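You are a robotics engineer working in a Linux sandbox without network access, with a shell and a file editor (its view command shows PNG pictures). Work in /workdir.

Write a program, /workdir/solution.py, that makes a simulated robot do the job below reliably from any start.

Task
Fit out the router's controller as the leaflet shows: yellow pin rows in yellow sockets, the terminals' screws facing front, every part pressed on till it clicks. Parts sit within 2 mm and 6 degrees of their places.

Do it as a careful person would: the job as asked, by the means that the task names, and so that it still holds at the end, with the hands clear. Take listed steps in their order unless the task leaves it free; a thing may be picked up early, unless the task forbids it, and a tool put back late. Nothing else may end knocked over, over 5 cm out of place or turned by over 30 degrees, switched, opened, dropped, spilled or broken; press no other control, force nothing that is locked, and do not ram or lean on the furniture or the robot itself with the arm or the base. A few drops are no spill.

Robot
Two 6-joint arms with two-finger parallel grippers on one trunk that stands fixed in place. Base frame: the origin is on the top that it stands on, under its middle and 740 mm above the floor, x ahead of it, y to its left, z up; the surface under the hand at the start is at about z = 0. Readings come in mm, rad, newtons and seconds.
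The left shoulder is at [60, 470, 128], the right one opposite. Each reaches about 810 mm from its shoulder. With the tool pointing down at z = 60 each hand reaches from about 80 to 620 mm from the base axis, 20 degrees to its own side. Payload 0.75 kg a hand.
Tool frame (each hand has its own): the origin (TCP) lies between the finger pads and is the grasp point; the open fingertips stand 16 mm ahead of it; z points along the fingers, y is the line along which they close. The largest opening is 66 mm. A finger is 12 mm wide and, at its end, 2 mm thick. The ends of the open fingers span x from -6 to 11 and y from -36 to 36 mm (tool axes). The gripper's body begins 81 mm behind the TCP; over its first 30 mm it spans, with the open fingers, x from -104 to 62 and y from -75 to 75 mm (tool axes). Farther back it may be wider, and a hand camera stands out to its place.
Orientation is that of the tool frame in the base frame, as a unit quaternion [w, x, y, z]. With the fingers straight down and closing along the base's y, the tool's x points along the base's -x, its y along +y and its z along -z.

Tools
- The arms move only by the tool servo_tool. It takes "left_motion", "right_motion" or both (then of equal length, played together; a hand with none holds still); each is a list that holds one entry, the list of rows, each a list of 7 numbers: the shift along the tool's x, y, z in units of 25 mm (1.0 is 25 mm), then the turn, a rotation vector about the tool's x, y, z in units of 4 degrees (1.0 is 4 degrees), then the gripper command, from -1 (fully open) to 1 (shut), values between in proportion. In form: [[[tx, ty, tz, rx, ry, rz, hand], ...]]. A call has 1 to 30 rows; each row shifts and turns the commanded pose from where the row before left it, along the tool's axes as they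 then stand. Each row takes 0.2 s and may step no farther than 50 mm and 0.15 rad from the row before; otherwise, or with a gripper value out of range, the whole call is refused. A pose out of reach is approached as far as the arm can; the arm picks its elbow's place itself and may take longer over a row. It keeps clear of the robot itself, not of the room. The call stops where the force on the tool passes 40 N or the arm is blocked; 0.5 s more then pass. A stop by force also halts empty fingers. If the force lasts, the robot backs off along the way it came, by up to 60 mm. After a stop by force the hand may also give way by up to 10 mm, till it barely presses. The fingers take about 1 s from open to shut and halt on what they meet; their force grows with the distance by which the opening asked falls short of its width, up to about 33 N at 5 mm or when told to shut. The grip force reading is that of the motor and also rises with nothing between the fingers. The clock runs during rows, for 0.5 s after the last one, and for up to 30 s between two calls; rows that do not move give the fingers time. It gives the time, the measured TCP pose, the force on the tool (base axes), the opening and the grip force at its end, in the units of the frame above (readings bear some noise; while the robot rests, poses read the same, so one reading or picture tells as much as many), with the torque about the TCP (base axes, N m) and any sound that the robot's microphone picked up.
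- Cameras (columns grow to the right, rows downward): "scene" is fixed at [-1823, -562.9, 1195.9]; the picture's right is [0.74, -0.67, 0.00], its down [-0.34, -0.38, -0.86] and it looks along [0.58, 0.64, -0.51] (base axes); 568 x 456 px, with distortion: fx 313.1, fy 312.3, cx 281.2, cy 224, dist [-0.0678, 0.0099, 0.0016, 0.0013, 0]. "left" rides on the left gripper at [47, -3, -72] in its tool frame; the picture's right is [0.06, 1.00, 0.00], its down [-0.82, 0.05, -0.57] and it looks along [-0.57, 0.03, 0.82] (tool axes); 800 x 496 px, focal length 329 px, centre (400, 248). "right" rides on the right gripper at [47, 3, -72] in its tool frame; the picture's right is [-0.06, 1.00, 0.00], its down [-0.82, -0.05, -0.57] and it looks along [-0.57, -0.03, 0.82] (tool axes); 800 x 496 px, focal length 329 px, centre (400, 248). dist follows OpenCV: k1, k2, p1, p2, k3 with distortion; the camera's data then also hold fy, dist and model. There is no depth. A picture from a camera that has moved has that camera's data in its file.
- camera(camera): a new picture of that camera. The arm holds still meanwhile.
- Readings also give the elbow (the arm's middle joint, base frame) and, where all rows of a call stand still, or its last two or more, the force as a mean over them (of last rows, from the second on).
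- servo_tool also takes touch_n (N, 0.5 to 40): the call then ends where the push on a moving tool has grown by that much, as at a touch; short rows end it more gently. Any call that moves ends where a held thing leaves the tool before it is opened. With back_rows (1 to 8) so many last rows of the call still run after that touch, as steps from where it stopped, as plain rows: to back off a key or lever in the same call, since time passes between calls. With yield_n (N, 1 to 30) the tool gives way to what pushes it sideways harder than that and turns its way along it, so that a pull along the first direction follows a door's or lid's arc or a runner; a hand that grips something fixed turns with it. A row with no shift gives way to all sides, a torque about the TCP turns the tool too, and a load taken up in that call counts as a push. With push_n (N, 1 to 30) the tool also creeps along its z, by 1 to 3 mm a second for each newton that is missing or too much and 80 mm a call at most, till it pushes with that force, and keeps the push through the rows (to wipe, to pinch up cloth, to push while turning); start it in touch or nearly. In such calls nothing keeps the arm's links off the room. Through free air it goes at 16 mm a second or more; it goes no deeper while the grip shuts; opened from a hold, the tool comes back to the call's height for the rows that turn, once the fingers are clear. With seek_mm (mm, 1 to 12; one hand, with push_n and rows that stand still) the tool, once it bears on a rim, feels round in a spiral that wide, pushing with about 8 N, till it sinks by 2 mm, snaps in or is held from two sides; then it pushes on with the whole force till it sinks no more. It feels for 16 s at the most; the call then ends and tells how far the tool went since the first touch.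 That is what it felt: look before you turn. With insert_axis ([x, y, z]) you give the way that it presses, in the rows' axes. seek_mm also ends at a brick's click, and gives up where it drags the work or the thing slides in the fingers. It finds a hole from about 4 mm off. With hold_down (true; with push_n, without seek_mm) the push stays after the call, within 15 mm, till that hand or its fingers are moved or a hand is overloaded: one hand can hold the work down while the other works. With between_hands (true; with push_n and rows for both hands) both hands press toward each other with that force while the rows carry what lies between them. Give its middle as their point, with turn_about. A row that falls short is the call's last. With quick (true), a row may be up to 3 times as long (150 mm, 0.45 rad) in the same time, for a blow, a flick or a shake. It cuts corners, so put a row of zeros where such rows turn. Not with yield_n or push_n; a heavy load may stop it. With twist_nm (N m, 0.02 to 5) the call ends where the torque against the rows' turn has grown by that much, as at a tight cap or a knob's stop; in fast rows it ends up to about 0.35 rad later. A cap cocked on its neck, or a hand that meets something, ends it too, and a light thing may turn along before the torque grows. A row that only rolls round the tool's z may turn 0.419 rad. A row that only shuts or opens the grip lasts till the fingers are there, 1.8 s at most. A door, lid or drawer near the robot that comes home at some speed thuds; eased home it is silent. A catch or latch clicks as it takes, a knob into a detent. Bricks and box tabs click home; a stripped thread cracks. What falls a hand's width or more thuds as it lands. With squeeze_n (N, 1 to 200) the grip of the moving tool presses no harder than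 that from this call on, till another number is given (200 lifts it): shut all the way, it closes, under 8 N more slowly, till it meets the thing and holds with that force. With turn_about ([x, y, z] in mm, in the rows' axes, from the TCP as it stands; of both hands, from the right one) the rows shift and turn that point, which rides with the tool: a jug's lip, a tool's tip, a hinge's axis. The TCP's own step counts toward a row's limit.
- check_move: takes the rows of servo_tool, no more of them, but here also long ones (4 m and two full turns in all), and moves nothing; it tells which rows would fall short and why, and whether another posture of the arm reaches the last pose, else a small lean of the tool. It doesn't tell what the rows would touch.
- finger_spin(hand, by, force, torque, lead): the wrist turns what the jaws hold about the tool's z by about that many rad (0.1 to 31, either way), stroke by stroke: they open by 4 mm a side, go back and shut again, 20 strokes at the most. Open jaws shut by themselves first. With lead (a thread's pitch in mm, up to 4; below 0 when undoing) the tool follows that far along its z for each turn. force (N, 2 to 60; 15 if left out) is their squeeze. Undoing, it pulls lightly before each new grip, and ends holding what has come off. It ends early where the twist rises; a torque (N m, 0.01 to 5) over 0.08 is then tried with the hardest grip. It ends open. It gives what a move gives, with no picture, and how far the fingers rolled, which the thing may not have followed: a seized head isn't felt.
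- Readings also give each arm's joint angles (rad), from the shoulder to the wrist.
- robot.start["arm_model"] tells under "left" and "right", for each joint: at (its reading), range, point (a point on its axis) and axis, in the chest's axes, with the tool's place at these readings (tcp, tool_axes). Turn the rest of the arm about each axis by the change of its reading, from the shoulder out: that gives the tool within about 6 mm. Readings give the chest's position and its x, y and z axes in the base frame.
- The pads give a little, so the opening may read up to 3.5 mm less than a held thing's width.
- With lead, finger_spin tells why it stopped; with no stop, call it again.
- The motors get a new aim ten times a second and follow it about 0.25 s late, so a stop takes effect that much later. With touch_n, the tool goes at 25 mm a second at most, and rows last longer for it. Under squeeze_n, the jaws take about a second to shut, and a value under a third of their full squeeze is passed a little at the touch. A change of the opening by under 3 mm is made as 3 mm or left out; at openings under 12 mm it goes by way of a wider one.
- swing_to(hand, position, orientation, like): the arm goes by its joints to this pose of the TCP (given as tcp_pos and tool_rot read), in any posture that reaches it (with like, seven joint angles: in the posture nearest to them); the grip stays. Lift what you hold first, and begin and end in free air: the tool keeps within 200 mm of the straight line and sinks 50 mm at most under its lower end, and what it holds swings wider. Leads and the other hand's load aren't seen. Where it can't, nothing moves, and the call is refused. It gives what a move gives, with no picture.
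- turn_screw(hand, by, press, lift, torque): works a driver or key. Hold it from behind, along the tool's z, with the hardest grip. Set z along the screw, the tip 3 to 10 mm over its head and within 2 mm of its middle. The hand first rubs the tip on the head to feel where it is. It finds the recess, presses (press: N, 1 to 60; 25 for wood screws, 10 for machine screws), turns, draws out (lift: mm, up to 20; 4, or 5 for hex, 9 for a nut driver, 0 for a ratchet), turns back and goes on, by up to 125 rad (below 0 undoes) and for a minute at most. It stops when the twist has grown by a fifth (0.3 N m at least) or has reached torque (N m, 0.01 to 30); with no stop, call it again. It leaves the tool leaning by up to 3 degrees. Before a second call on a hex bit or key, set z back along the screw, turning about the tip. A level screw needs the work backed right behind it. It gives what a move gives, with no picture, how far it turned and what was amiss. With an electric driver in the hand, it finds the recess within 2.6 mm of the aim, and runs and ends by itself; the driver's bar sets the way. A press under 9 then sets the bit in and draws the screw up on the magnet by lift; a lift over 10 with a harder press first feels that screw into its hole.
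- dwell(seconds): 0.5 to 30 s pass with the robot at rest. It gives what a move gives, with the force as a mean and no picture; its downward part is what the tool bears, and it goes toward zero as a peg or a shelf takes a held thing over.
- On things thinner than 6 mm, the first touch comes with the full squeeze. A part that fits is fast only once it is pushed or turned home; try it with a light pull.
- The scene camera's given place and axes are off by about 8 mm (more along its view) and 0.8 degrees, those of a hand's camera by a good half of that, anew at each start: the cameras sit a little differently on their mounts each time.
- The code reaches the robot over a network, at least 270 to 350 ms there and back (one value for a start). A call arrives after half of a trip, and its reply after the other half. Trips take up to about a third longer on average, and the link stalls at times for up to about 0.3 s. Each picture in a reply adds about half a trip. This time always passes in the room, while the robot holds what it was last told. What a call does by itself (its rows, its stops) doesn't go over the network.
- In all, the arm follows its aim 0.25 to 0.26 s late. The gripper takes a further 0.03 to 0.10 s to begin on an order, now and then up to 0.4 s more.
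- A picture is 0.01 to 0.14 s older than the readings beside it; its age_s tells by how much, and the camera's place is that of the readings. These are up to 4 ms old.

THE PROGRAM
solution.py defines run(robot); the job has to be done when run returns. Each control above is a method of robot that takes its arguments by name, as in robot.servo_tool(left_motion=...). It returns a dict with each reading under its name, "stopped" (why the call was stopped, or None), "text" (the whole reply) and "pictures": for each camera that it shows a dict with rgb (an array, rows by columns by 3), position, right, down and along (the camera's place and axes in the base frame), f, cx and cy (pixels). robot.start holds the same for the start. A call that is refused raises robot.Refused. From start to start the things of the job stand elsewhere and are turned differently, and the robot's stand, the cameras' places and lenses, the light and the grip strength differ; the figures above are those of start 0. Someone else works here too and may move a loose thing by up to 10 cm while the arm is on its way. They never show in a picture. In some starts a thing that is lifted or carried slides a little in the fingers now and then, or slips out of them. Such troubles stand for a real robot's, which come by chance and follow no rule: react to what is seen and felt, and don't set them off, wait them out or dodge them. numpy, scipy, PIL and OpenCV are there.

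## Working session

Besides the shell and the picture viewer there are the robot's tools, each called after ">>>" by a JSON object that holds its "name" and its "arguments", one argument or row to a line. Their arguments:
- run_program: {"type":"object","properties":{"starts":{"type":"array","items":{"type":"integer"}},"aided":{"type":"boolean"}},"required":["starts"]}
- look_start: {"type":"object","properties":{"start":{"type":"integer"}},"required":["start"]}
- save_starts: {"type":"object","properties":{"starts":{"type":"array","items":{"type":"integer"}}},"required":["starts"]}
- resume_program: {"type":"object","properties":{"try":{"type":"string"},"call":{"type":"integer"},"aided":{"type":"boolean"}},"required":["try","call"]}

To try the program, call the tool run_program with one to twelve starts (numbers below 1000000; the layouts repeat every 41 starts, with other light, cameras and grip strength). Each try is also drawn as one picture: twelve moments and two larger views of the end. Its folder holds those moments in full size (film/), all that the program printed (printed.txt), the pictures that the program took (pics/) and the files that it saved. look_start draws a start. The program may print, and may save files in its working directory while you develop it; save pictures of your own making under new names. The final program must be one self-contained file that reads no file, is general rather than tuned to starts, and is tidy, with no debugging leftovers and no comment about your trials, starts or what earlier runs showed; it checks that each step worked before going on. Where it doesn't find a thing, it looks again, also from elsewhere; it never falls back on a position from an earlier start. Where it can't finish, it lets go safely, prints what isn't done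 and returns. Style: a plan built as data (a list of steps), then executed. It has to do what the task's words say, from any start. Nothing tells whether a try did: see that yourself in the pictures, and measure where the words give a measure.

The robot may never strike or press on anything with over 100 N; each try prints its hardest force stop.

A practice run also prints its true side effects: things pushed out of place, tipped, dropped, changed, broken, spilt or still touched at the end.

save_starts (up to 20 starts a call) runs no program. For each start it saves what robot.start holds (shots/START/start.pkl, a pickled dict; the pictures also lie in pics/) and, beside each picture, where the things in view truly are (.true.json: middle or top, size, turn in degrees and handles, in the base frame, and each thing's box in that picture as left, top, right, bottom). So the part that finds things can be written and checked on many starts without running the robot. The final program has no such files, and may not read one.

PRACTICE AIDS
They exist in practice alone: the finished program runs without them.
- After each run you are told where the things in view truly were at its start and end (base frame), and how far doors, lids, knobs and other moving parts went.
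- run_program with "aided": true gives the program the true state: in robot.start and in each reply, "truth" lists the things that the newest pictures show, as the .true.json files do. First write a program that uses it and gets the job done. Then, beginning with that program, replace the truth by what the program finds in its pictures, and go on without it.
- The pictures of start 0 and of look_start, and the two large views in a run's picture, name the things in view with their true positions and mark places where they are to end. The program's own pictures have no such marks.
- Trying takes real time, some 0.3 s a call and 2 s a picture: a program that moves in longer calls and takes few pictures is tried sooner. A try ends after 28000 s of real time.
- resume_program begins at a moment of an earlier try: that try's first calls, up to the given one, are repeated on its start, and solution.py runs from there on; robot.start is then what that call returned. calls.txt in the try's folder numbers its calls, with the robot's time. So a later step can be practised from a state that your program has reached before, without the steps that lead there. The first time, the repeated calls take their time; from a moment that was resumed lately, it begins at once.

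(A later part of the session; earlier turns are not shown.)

```bash
cd /workdir; cat dev/kin.py dev/bmodel.py dev/lv.py dev/v.py; cat solution.py | tail -60; cat dev/t5.py
```

```text
from geo import *
UP=np.array([60,0,300.]);FORE=300.;HAND=199.8
SG={'left':np.array([-1,1,1,-1,1,-1.]),'right':np.ones(6)}
SH={'left':np.array([60,470,128.]),'right':np.array([60,-470,128.])}
def Z(a): c,s=np.cos(a),np.sin(a); return np.array([[c,-s,0],[s,c,0],[0,0,1]])
def Y(a): c,s=np.cos(a),np.sin(a); return np.array([[c,0,s],[0,1,0],[-s,0,c]])
def q6(o,side): return np.array(o[side+'_joint angles'])[[0,1,3,4,5,6]]*SG[side]
def fk(q,side,full=False):
    R1=Z(q[0]);R2=R1@Y(q[1]);R3=R2@Y(q[2]);R4=R3@Z(q[3]);R5=R4@Y(q[4]);R6=R5@Z(q[5])
    s=SH[side];e=s+R2@UP;w=e+R3[:,2]*FORE;p=w+R6[:,2]*HAND
    T=T_(R6,p)
    if full: return T,np.array([s,s,e,w,w,w]),np.array([R1[:,2],R1[:,1],R1[:,1],R3[:,2],R4[:,1],R6[:,2]])
    return T
def J(q,side):
    T,P,A=fk(q,side,True); return np.r_[np.cross(A,T[:3,3]-P).T,A.T]
def ikn(T,q,side):
    q=q.copy()
    for i in range(8):
        C=fk(q,side); q+=np.linalg.solve(J(q,side),np.r_[T[:3,3]-C[:3,3],lg(T[:3,:3]@C[:3,:3].T)])
    return q
def tcp(o,side): return T_(qR(o[side+'_tool_rot']),o[side+'_tcp_pos'])
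def grav(q,side):
    "gravity torque pattern on each joint (N m), rough masses"
    T,P,A=fk(q,side,True); s,e,w=P[0],P[2],P[3]
    ms=[(0.8,s+(e-s)*.68,1),(.4,e+(w-e)*.35,2),(.4,e+(w-e)*.8,3),(.12,w+T[:3,2]*45,4),(.55,w+T[:3,2]*75-T[:3,0]*18,5)]
    return np.array([sum(A[j]@np.cross(c-P[j],[0,0,-9.81*m]) for m,c,k in ms if k>=j) for j in range(6)])/1000
from geo import *
BP=dict(L=124,W=190,zp=10,zb=8.4,bL=128,bW=194,zs=18.5,sw=3.6,dl=21.5,dx=35,dX=45.3,dY=0,dZ=-45.3,dg=6.35,
 mx=-3.7,my=7.3,mg=7.62,ml=39.3,fx=-4,fy=-41,fw=6,fl=19,fz=18,rx=-5,ry=62,rg=7,rl=14,
 tx=-48.5,t1=68,t2=24,t3=-20,t4=-66.5,tl=24,pl=18,tw=12,tz=18,wall=1.8,key=2,
 py=87,pxf=-18,pxb=55,pr=3.5,pz=46,qr=2,qz=52,sx=-4,sy=-72,sb=12,sbz=18,sr=4.5,sz=46,s2r=3,s2z=60,cr=2.5,cz=16,
 ex=0,el=60,ey=112,ez=3)
def mkboard(p):
    g=type('o',(),p); P=[cbox('pcb',0,0,g.L,g.W,g.zb,g.zp),cbox('base',0,0,g.bL,g.bW,0,g.zb),cbox('base',g.ex,0,g.el,2*g.ey,0,g.ez)]
    for y in (g.dX,g.dY,g.dZ):
        P+=[cbox('yellow',g.dx,y+g.dg,g.dl,g.sw,g.zp,g.zs),cbox('black',g.dx,y-g.dg,g.dl,g.sw,g.zp,g.zs),cyl('metal',g.dx,y,g.cr,g.zp,g.cz)]
    P+=[cbox('yellow',g.mx-g.mg,g.my,g.sw,g.ml,g.zp,g.zs),cbox('black',g.mx+g.mg,g.my,g.sw,g.ml,g.zp,g.zs),cbox('black',g.fx,g.fy,g.fw,g.fl,g.zp,g.fz)]
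    P+=[cbox('black',g.rx,g.ry+s*g.rg,g.rl,g.sw,g.zp,g.zs) for s in (-1,1)]
    for y,l,m in ((g.t1,g.tl,'green'),(g.t2,g.tl,'green'),(g.t3,g.tl,'green'),(g.t4,g.pl,'orange')):
        x0,x1=g.tx-g.tw/2,g.tx+g.tw/2
        P+=[box(m,x0,x0+g.wall,y-l/2,y+l/2,g.zp,g.tz)]
        for s in (-1,1): P+=[box(m,x0,x1,y+s*l/2,y+s*(l/2-g.wall),g.zp,g.tz),box(m,x1-g.wall,x1,y+s*g.key,y+s*l/2,g.zp,g.tz)]
    for x in (g.pxf,g.pxb):
        for s in (-1,1): P+=[cyl('brass',x,s*g.py,g.pr,g.zp,g.pz),cyl('brass',x,s*g.py,g.qr,g.pz,g.qz)]
    P+=[cbox('metal',g.sx,g.sy,g.sb,g.sb,g.zp,g.sbz),cyl('metal',g.sx,g.sy,g.sr,g.sbz,g.sz),cyl('metal',g.sx,g.sy,g.s2r,g.sz,g.s2z)]
    return Shape(P)
#!/usr/bin/env python3
# view pictures from a log: lv.py log out scale cols idx[:x0,y0,x1,y1] ... (upright; grid ticks in upright pixel coordinates)
import sys,cv2,numpy as np,pickle
def tile(ims,cols):
    H=max(i.shape[0] for i in ims);W=max(i.shape[1] for i in ims)
    o=np.zeros(((len(ims)+cols-1)//cols*H,cols*W,3),np.uint8)
    for k,i in enumerate(ims): o[k//cols*H:k//cols*H+i.shape[0],k%cols*W:k%cols*W+i.shape[1]]=i
    return o
if __name__=='__main__':
    L=pickle.load(open(sys.argv[1],'rb'));sc=float(sys.argv[3]);cols=int(sys.argv[4]);ims=[]
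    for a in sys.argv[5:]:
        i,*c=a.split(':');im=L[int(i)]['pic']['rgb'][::-1,::-1,::-1].copy();x0=y0=0
        if len(c)>1: im=(255*(im/255.)**float(c[1])).astype(np.uint8)
        if c and c[0]:
            x0,y0,x1,y1=map(int,c[0].split(','));im=im[y0:y1,x0:x1]
        im=cv2.resize(im,None,fx=sc,fy=sc,interpolation=cv2.INTER_CUBIC if sc>=1 else cv2.INTER_AREA)
        cv2.putText(im,i,(4,24),0,.6,(0,255,255),1)
        ims.append(im)
    cv2.imwrite(sys.argv[2],tile(ims,cols))
#!/usr/bin/env python3
# view helper: v.py out scale rot(0/1) file[:x0,y0,x1,y1] ...   (tiles)
import sys,cv2,numpy as np
out=sys.argv[1];sc=float(sys.argv[2]);rot=int(sys.argv[3]);cols=int(sys.argv[4]);ims=[]
for a in sys.argv[5:]:
    f,*c=a.split(':');im=cv2.imread(f)
    if c:
        x0,y0,x1,y1=map(int,c[0].split(','));im=im[y0:y1,x0:x1]
    im=cv2.resize(im,None,fx=sc,fy=sc,interpolation=cv2.INTER_CUBIC if sc>=1 else cv2.INTER_AREA)
    if rot: im=im[::-1,::-1].copy()
    if len(sys.argv)>6: cv2.putText(im,f.split('/')[-1][:-4],(4,14),0,.5,(0,255,255),1)
    ims.append(im)
H=max(i.shape[0] for i in ims);W=max(i.shape[1] for i in ims)
rows=(len(ims)+cols-1)//cols
o=np.zeros((rows*H,cols*W,3),np.uint8)
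for k,i in enumerate(ims): o[k//cols*H:k//cols*H+i.shape[0],k%cols*W:k%cols*W+i.shape[1]]=i
cv2.imwrite(out,o)
SG={'left':np.array([-1,1,1,-1,1,-1.]),'right':np.ones(6)}
SH={'left':np.array([60,470,128.]),'right':np.array([60,-470,128.])}
def Z(a): c,s=np.cos(a),np.sin(a); return np.array([[c,-s,0],[s,c,0],[0,0,1]])
def Y(a): c,s=np.cos(a),np.sin(a); return np.array([[c,0,s],[0,1,0],[-s,0,c]])
def q6(o,side): return np.array(o[side+'_joint angles'])[[0,1,3,4,5,6]]*SG[side]
def fk(q,side,full=False):
    R1=Z(q[0]);R2=R1@Y(q[1]);R3=R2@Y(q[2]);R4=R3@Z(q[3]);R5=R4@Y(q[4]);R6=R5@Z(q[5])
    s=SH[side];e=s+R2@UP;w=e+R3[:,2]*FORE;p=w+R6[:,2]*HAND
    T=T_(R6,p)
    if full: return T,np.array([s,s,e,w,w,w]),np.array([R1[:,2],R1[:,1],R1[:,1],R3[:,2],R4[:,1],R6[:,2]])
    return T
def J(q,side):
    T,P,A=fk(q,side,True); return np.r_[np.cross(A,T[:3,3]-P).T,A.T]
def ikn(T,q,side):
    q=q.copy()
    for i in range(8):
        C=fk(q,side); q+=np.linalg.solve(J(q,side),np.r_[T[:3,3]-C[:3,3],lg(T[:3,:3]@C[:3,:3].T)])
    return q
def tcp(o,side): return T_(qR(o[side+'_tool_rot']),o[side+'_tcp_pos'])
def grav(q,side):
    "gravity torque pattern on each joint (N m), rough masses"
    T,P,A=fk(q,side,True); s,e,w=P[0],P[2],P[3]
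    ms=[(0.8,s+(e-s)*.68,1),(.4,e+(w-e)*.35,2),(.4,e+(w-e)*.8,3),(.12,w+T[:3,2]*45,4),(.55,w+T[:3,2]*75-T[:3,0]*18,5)]
    return np.array([sum(A[j]@np.cross(c-P[j],[0,0,-9.81*m]) for m,c,k in ms if k>=j) for j in range(6)])/1000
def run(robot):
    LOG.append(dict(kind='start',o=strip(robot.start)))
    L=Arm(robot,'left');R=Arm(robot,'right')
    rng=np.random.default_rng(0)
    try:
      R.go([300,-300,250],DOWN)
      o=L.go([300,200,200],DOWN)
      # joint steps
      q=ikn(T_(L.R,L.p),q6(o,'left'),'left')
      for s in [.1,0,0,0,.005,.005,.005,.005,.005,-.005,-.005,-.005,-.005,-.005,-.005,-.01,-.01,-.01,-.01,-.02,-.02,-.1,0,0,.03,.03,-.03,.02,-.02,.015,-.015,.01,-.01,0]:
          q=q+s*np.array([1,1,-1,1,1,1]); T=fk(q,'left'); L.go(T[:3,3],T[:3,:3]); LOG[-1]['tag']='step'
      for name,tg,views in (('driver',[278,238,11],[(0,0),(60,0),(120,0),(180,0),(-60,0),(-120,0),(30,20),(-60,-20)]),
             ('fuse',[299,301,2],[(0,0),(60,0),(120,0),(-60,0),(-120,0),(0,-25)]),
             ('module',[324,157,18],[(0,0),(50,0),(100,0),(150,0),(-50,0),(-100,0),(-140,0),(-40,20),(50,20)]),
             ('term',[276,134,21],[(0,0),(60,0),(120,0),(170,0),(-60,0),(-120,0),(0,20),(0,-25)]),
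             ('driver2',[318,17,7],[(0,0),(-60,0),(-120,0),(40,0)])):
        for yaw,tilt in sorted(views):
            yaw=yaw if yaw<=120 else yaw-360
            if not -235<yaw<125: continue
            L.go(L.p+[0,0,10],L.R)
            if abs(yaw-getattr(L,'yaw',0))>150: L.go(L.p,rz((yaw+L.yaw)/2)@DOWN)
            L.yaw=yaw
            aim(L,tg,yaw,tilt,(150 if name=='driver2' else 135)+max(tilt,0)*1.5,back=24,wait=1); L.pic(name)
      L.go([300,200,200],DOWN);L.go([300,400,250],DOWN)
      for name,tg,views in (('fan',[319,-274,14],[(0,0),(60,0),(120,0),(-60,0),(0,-25)]),
             ('knob',[400,-179,9],[(120,0),(170,0)]),
             ('cover',[97,-255,8],[(120,0),(180,0),(60,0),(120,-25),(180,-25)]),
             ('relay',[140,-16,8],[(0,0),(60,0),(120,0),(180,0),(30,-25)]),
             ('power',[238,-32,16],[(0,0),(60,0),(120,0),(180,0)])):
        for yaw,tilt in views:
            if name=='relay' and yaw<100: continue
            R.go(R.p+[0,0,40],R.R)
            if abs(yaw-getattr(R,'yaw',0))>150: R.go(R.p,rz((yaw+R.yaw)/2)@DOWN)
            R.yaw=yaw
            aim(R,tg,yaw,tilt,dict(cover=190,power=155).get(name,140),back=24,wait=1); R.pic(name)
    finally: save()
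from kin import *
from scipy.optimize import least_squares
L=pickle.load(open('../runs/005_start1/log.pkl','rb'))
for side in ('right','left'):
    E=[d6(inv(fk(q6(e['o'],side),side))@tcp(e['o'],side)) for e in L if e['kind']=='move' and e['side']==side]
    print(side,'fk',np.mean(E,0),np.std(E,0))
    M=[d6(inv(tcp(e['last'],side))@camT(e['pic'])) for e in L if e['kind']=='pic' and e['side']==side]
    print('mount',np.mean(M,0),np.std(M,0))
    M=[inv(tcp(e['last'],side))@camT(e['pic']) for e in L if e['kind']=='pic' and e['side']==side]
    np.set_printoptions(precision=4);print(np.mean(M,0));np.set_printoptions(precision=2)
par,V=pickle.load(open('board2.pkl','rb'))
for side in ('right','left'):
    M=np.mean([inv(tcp(e['last'],side))@camT(e['pic']) for e in L if e['kind']=='pic' and e['side']==side],0);u,_,vt=np.linalg.svd(M[:3,:3]);M[:3,:3]=u@vt
    D=[]
    for i,T in V:
        if i<1000 and L[i]['side']==side:
            e=L[i];q=ikn(camT(e['pic'])@inv(M),q6(e['last'],side),side)
            qp=q6([x for x in L[:i-1] if 'o' in x][-1]['o'],side)
            D.append((i,q,inv(T),np.sign(q-qp)))
    def model(x,q,d,mode):
        qq=q+x[:6]*.01
        if mode>0: qq=qq+grav(q,side)*x[15:21]*.01
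        if mode>1: qq=qq+np.tanh(grav(q,side)/.05)*x[21:27]*.01+d*x[27:33]*.01
        return inv(T_(rz(x[14]),[x[12],x[13],0]))@fk(qq,side)@M@ex(np.r_[x[6:9],x[9:12]*.01])
    def res(x,mode):
        return np.concatenate([d6(inv(model(x,q,d,mode))@T)*[1,1,1,3,3,3] for i,q,T,d in D]+[np.r_[x[:12],x[15:]]*.05])
    for mode in (0,1,2):
        x0=np.zeros(33);x0[12:14]=263,-102
        x=least_squares(res,x0,args=(mode,)).x
        r=res(x,mode)[:6*len(D)].reshape(-1,6)/[1,1,1,3,3,3]
        print(side,mode,'rms',r.std(0));print(' off',x[:6],'mount',x[6:12],'board',x[12:15],'flex',x[15:21],'gsign',x[21:27],'dir',x[27:33])
    print(r)
```

```bash
cd /workdir; mkdir -p /tmp/v; cd dev; python3 lv.py ../runs/006_start1/log.pkl /tmp/v/a.png 1 2 39 86 114 139 187 197; ls ../start0/pics ../pics; cat t7.py; cat ../runs/006_start1/printed.txt | tail -5
```

```text
../pics:

../start0/pics:
000_left.json
000_left.png
000_right.json
000_right.png
000_scene.json
000_scene.png
from kin import *
import sys
L=pickle.load(open('../runs/006_start1/log.pkl','rb'))
TG=dict(driver=[278,238,11],fuse=[299,301,2],module=[324,157,18],term=[276,134,21],driver2=[318,17,7],fan=[319,-274,14],knob=[400,-179,9],cover=[97,-255,8],relay=[140,-16,8],power=[238,-32,16])
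def crops(tags,r,sc):
    ims=[]
    for i,e in enumerate(L):
        if e['kind']=='pic' and e['tag'] in tags:
            u,v=proj(ap(inv(camT(e['pic'])),np.array(TG[e['tag']],float)))
            u-=8 if e['side']=='left' else -8
            im=cv2.copyMakeBorder(upright(e['pic'])[:,:,::-1],300,300,300,300,cv2.BORDER_CONSTANT)
            x0,y0=int(u)-r,int(v)-r
            c=cv2.resize(im[y0+300:y0+300+2*r,x0+300:x0+300+2*r],None,fx=sc,fy=sc,interpolation=cv2.INTER_CUBIC); cv2.putText(c,f'{i} {x0},{y0}',(4,14),0,.5,(0,255,255),1); ims.append(c)
    return ims
cv2.imwrite('/tmp/v/a.png',tile(crops(('driver','driver2'),50,4),4))
cv2.imwrite('/tmp/v/b.png',tile(crops(('module',),75,3.5),3))
cv2.imwrite('/tmp/v/c.png',tile(crops(('term','fuse','relay','power'),52,3),5))
cv2.imwrite('/tmp/v/d.png',tile(crops(('fan','knob'),80,2.5)+crops(('cover',),200,1),4))
right t 288.1 cmd [246.  -45.9  85.6] err [-1.2  1.2  9.5] [ 0.58 -0.6   0.16] F [-0.2, 2.9, 4.3] None 1.11
pic 200 power 0.98
right t 289.5 cmd [246.  -45.9 125.6] err [ -2.6  -0.8 -10.9] [-1.42  0.29  0.25] F [-0.5, -2.5, -4.8] None 0.63
right t 292.1 cmd [254.  -32.   85.6] err [-1.9 -0.3  4.9] [ 0.11 -0.23  0.11] F [-4.2, -8.9, 0.5] None 1.08
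pic 203 power 0.93
```

View /tmp/v/a.png

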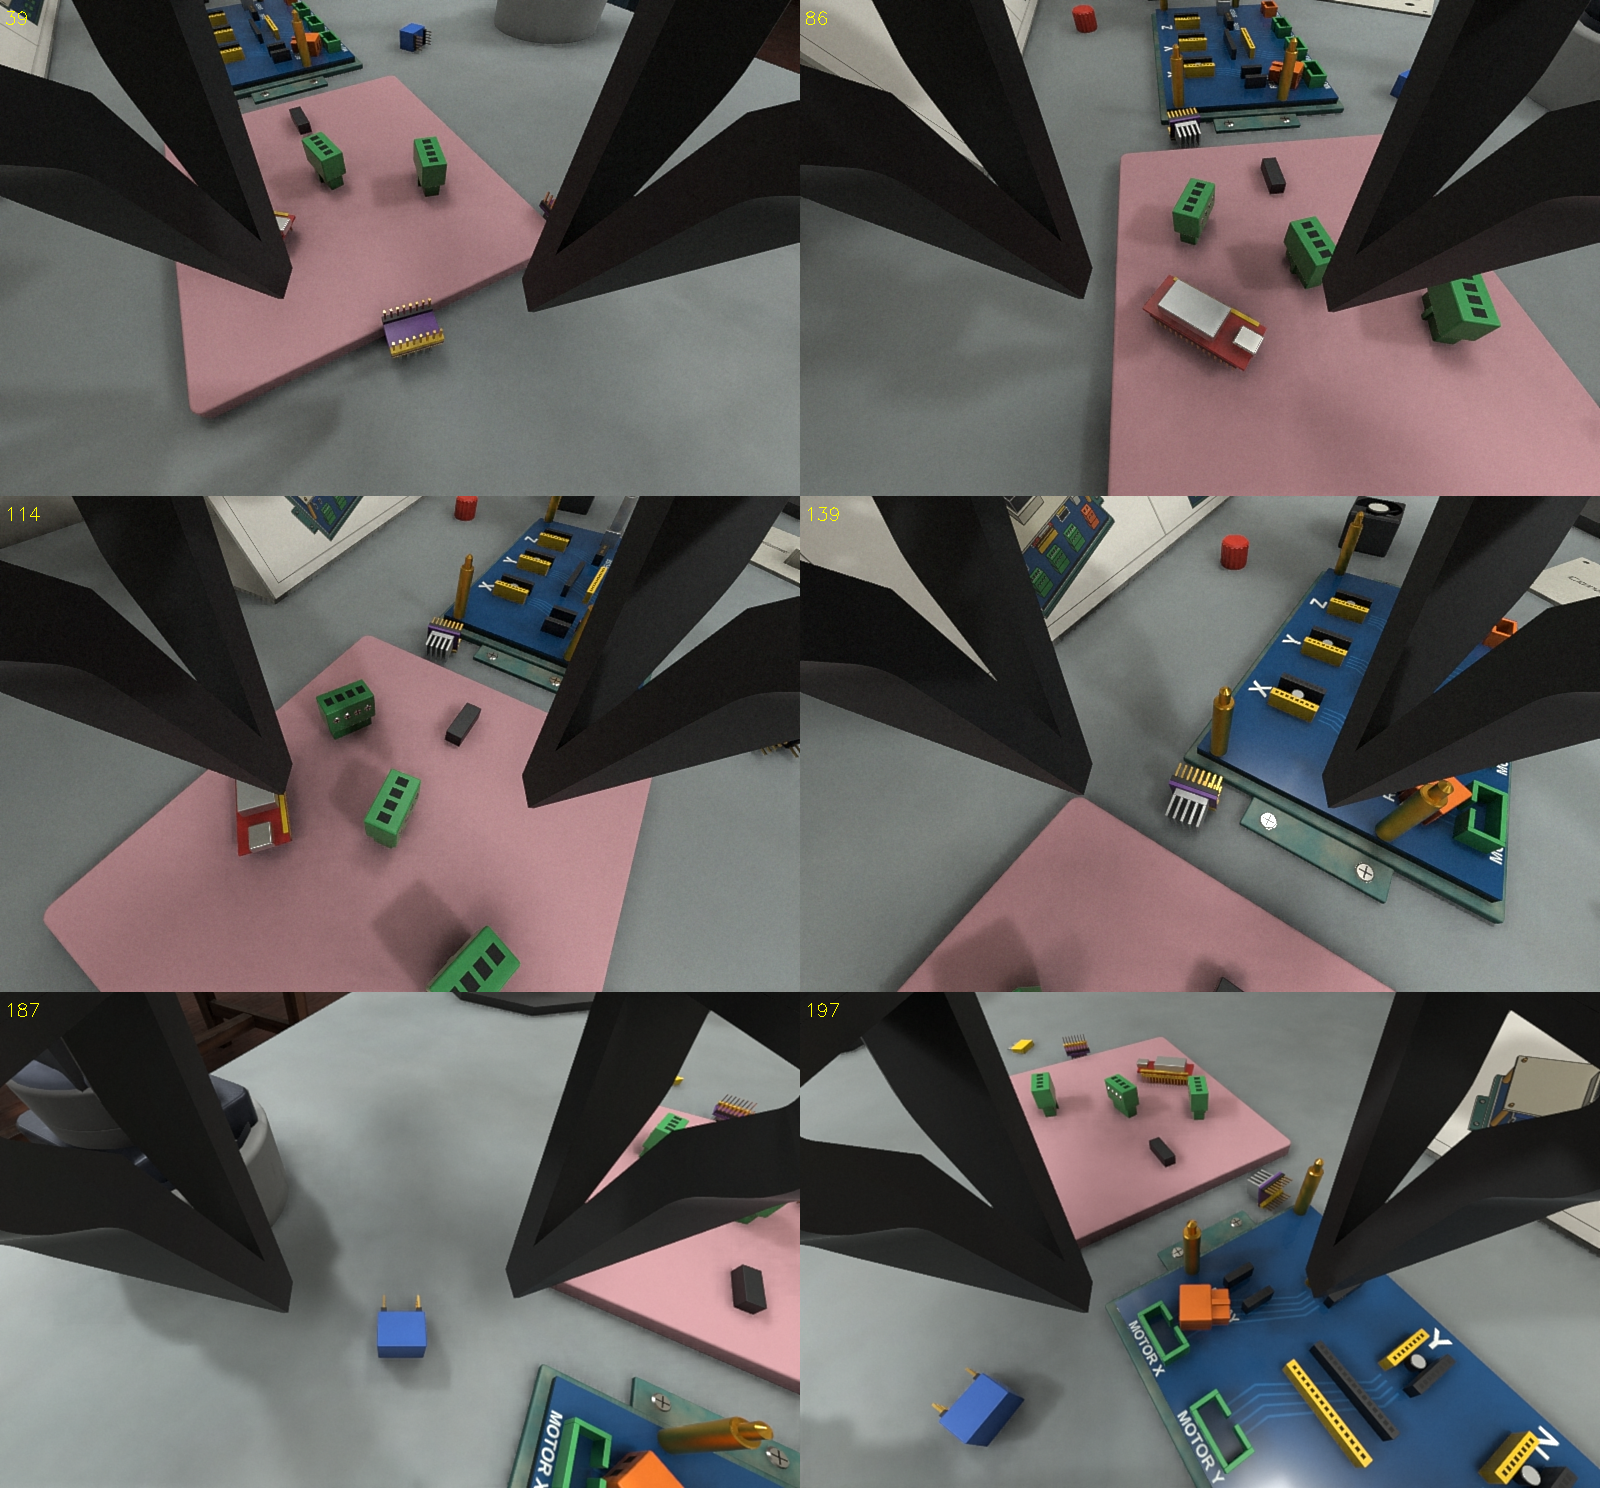

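```bash
cd /workdir/dev; python3 t7.py
```

```text
(no output)
```

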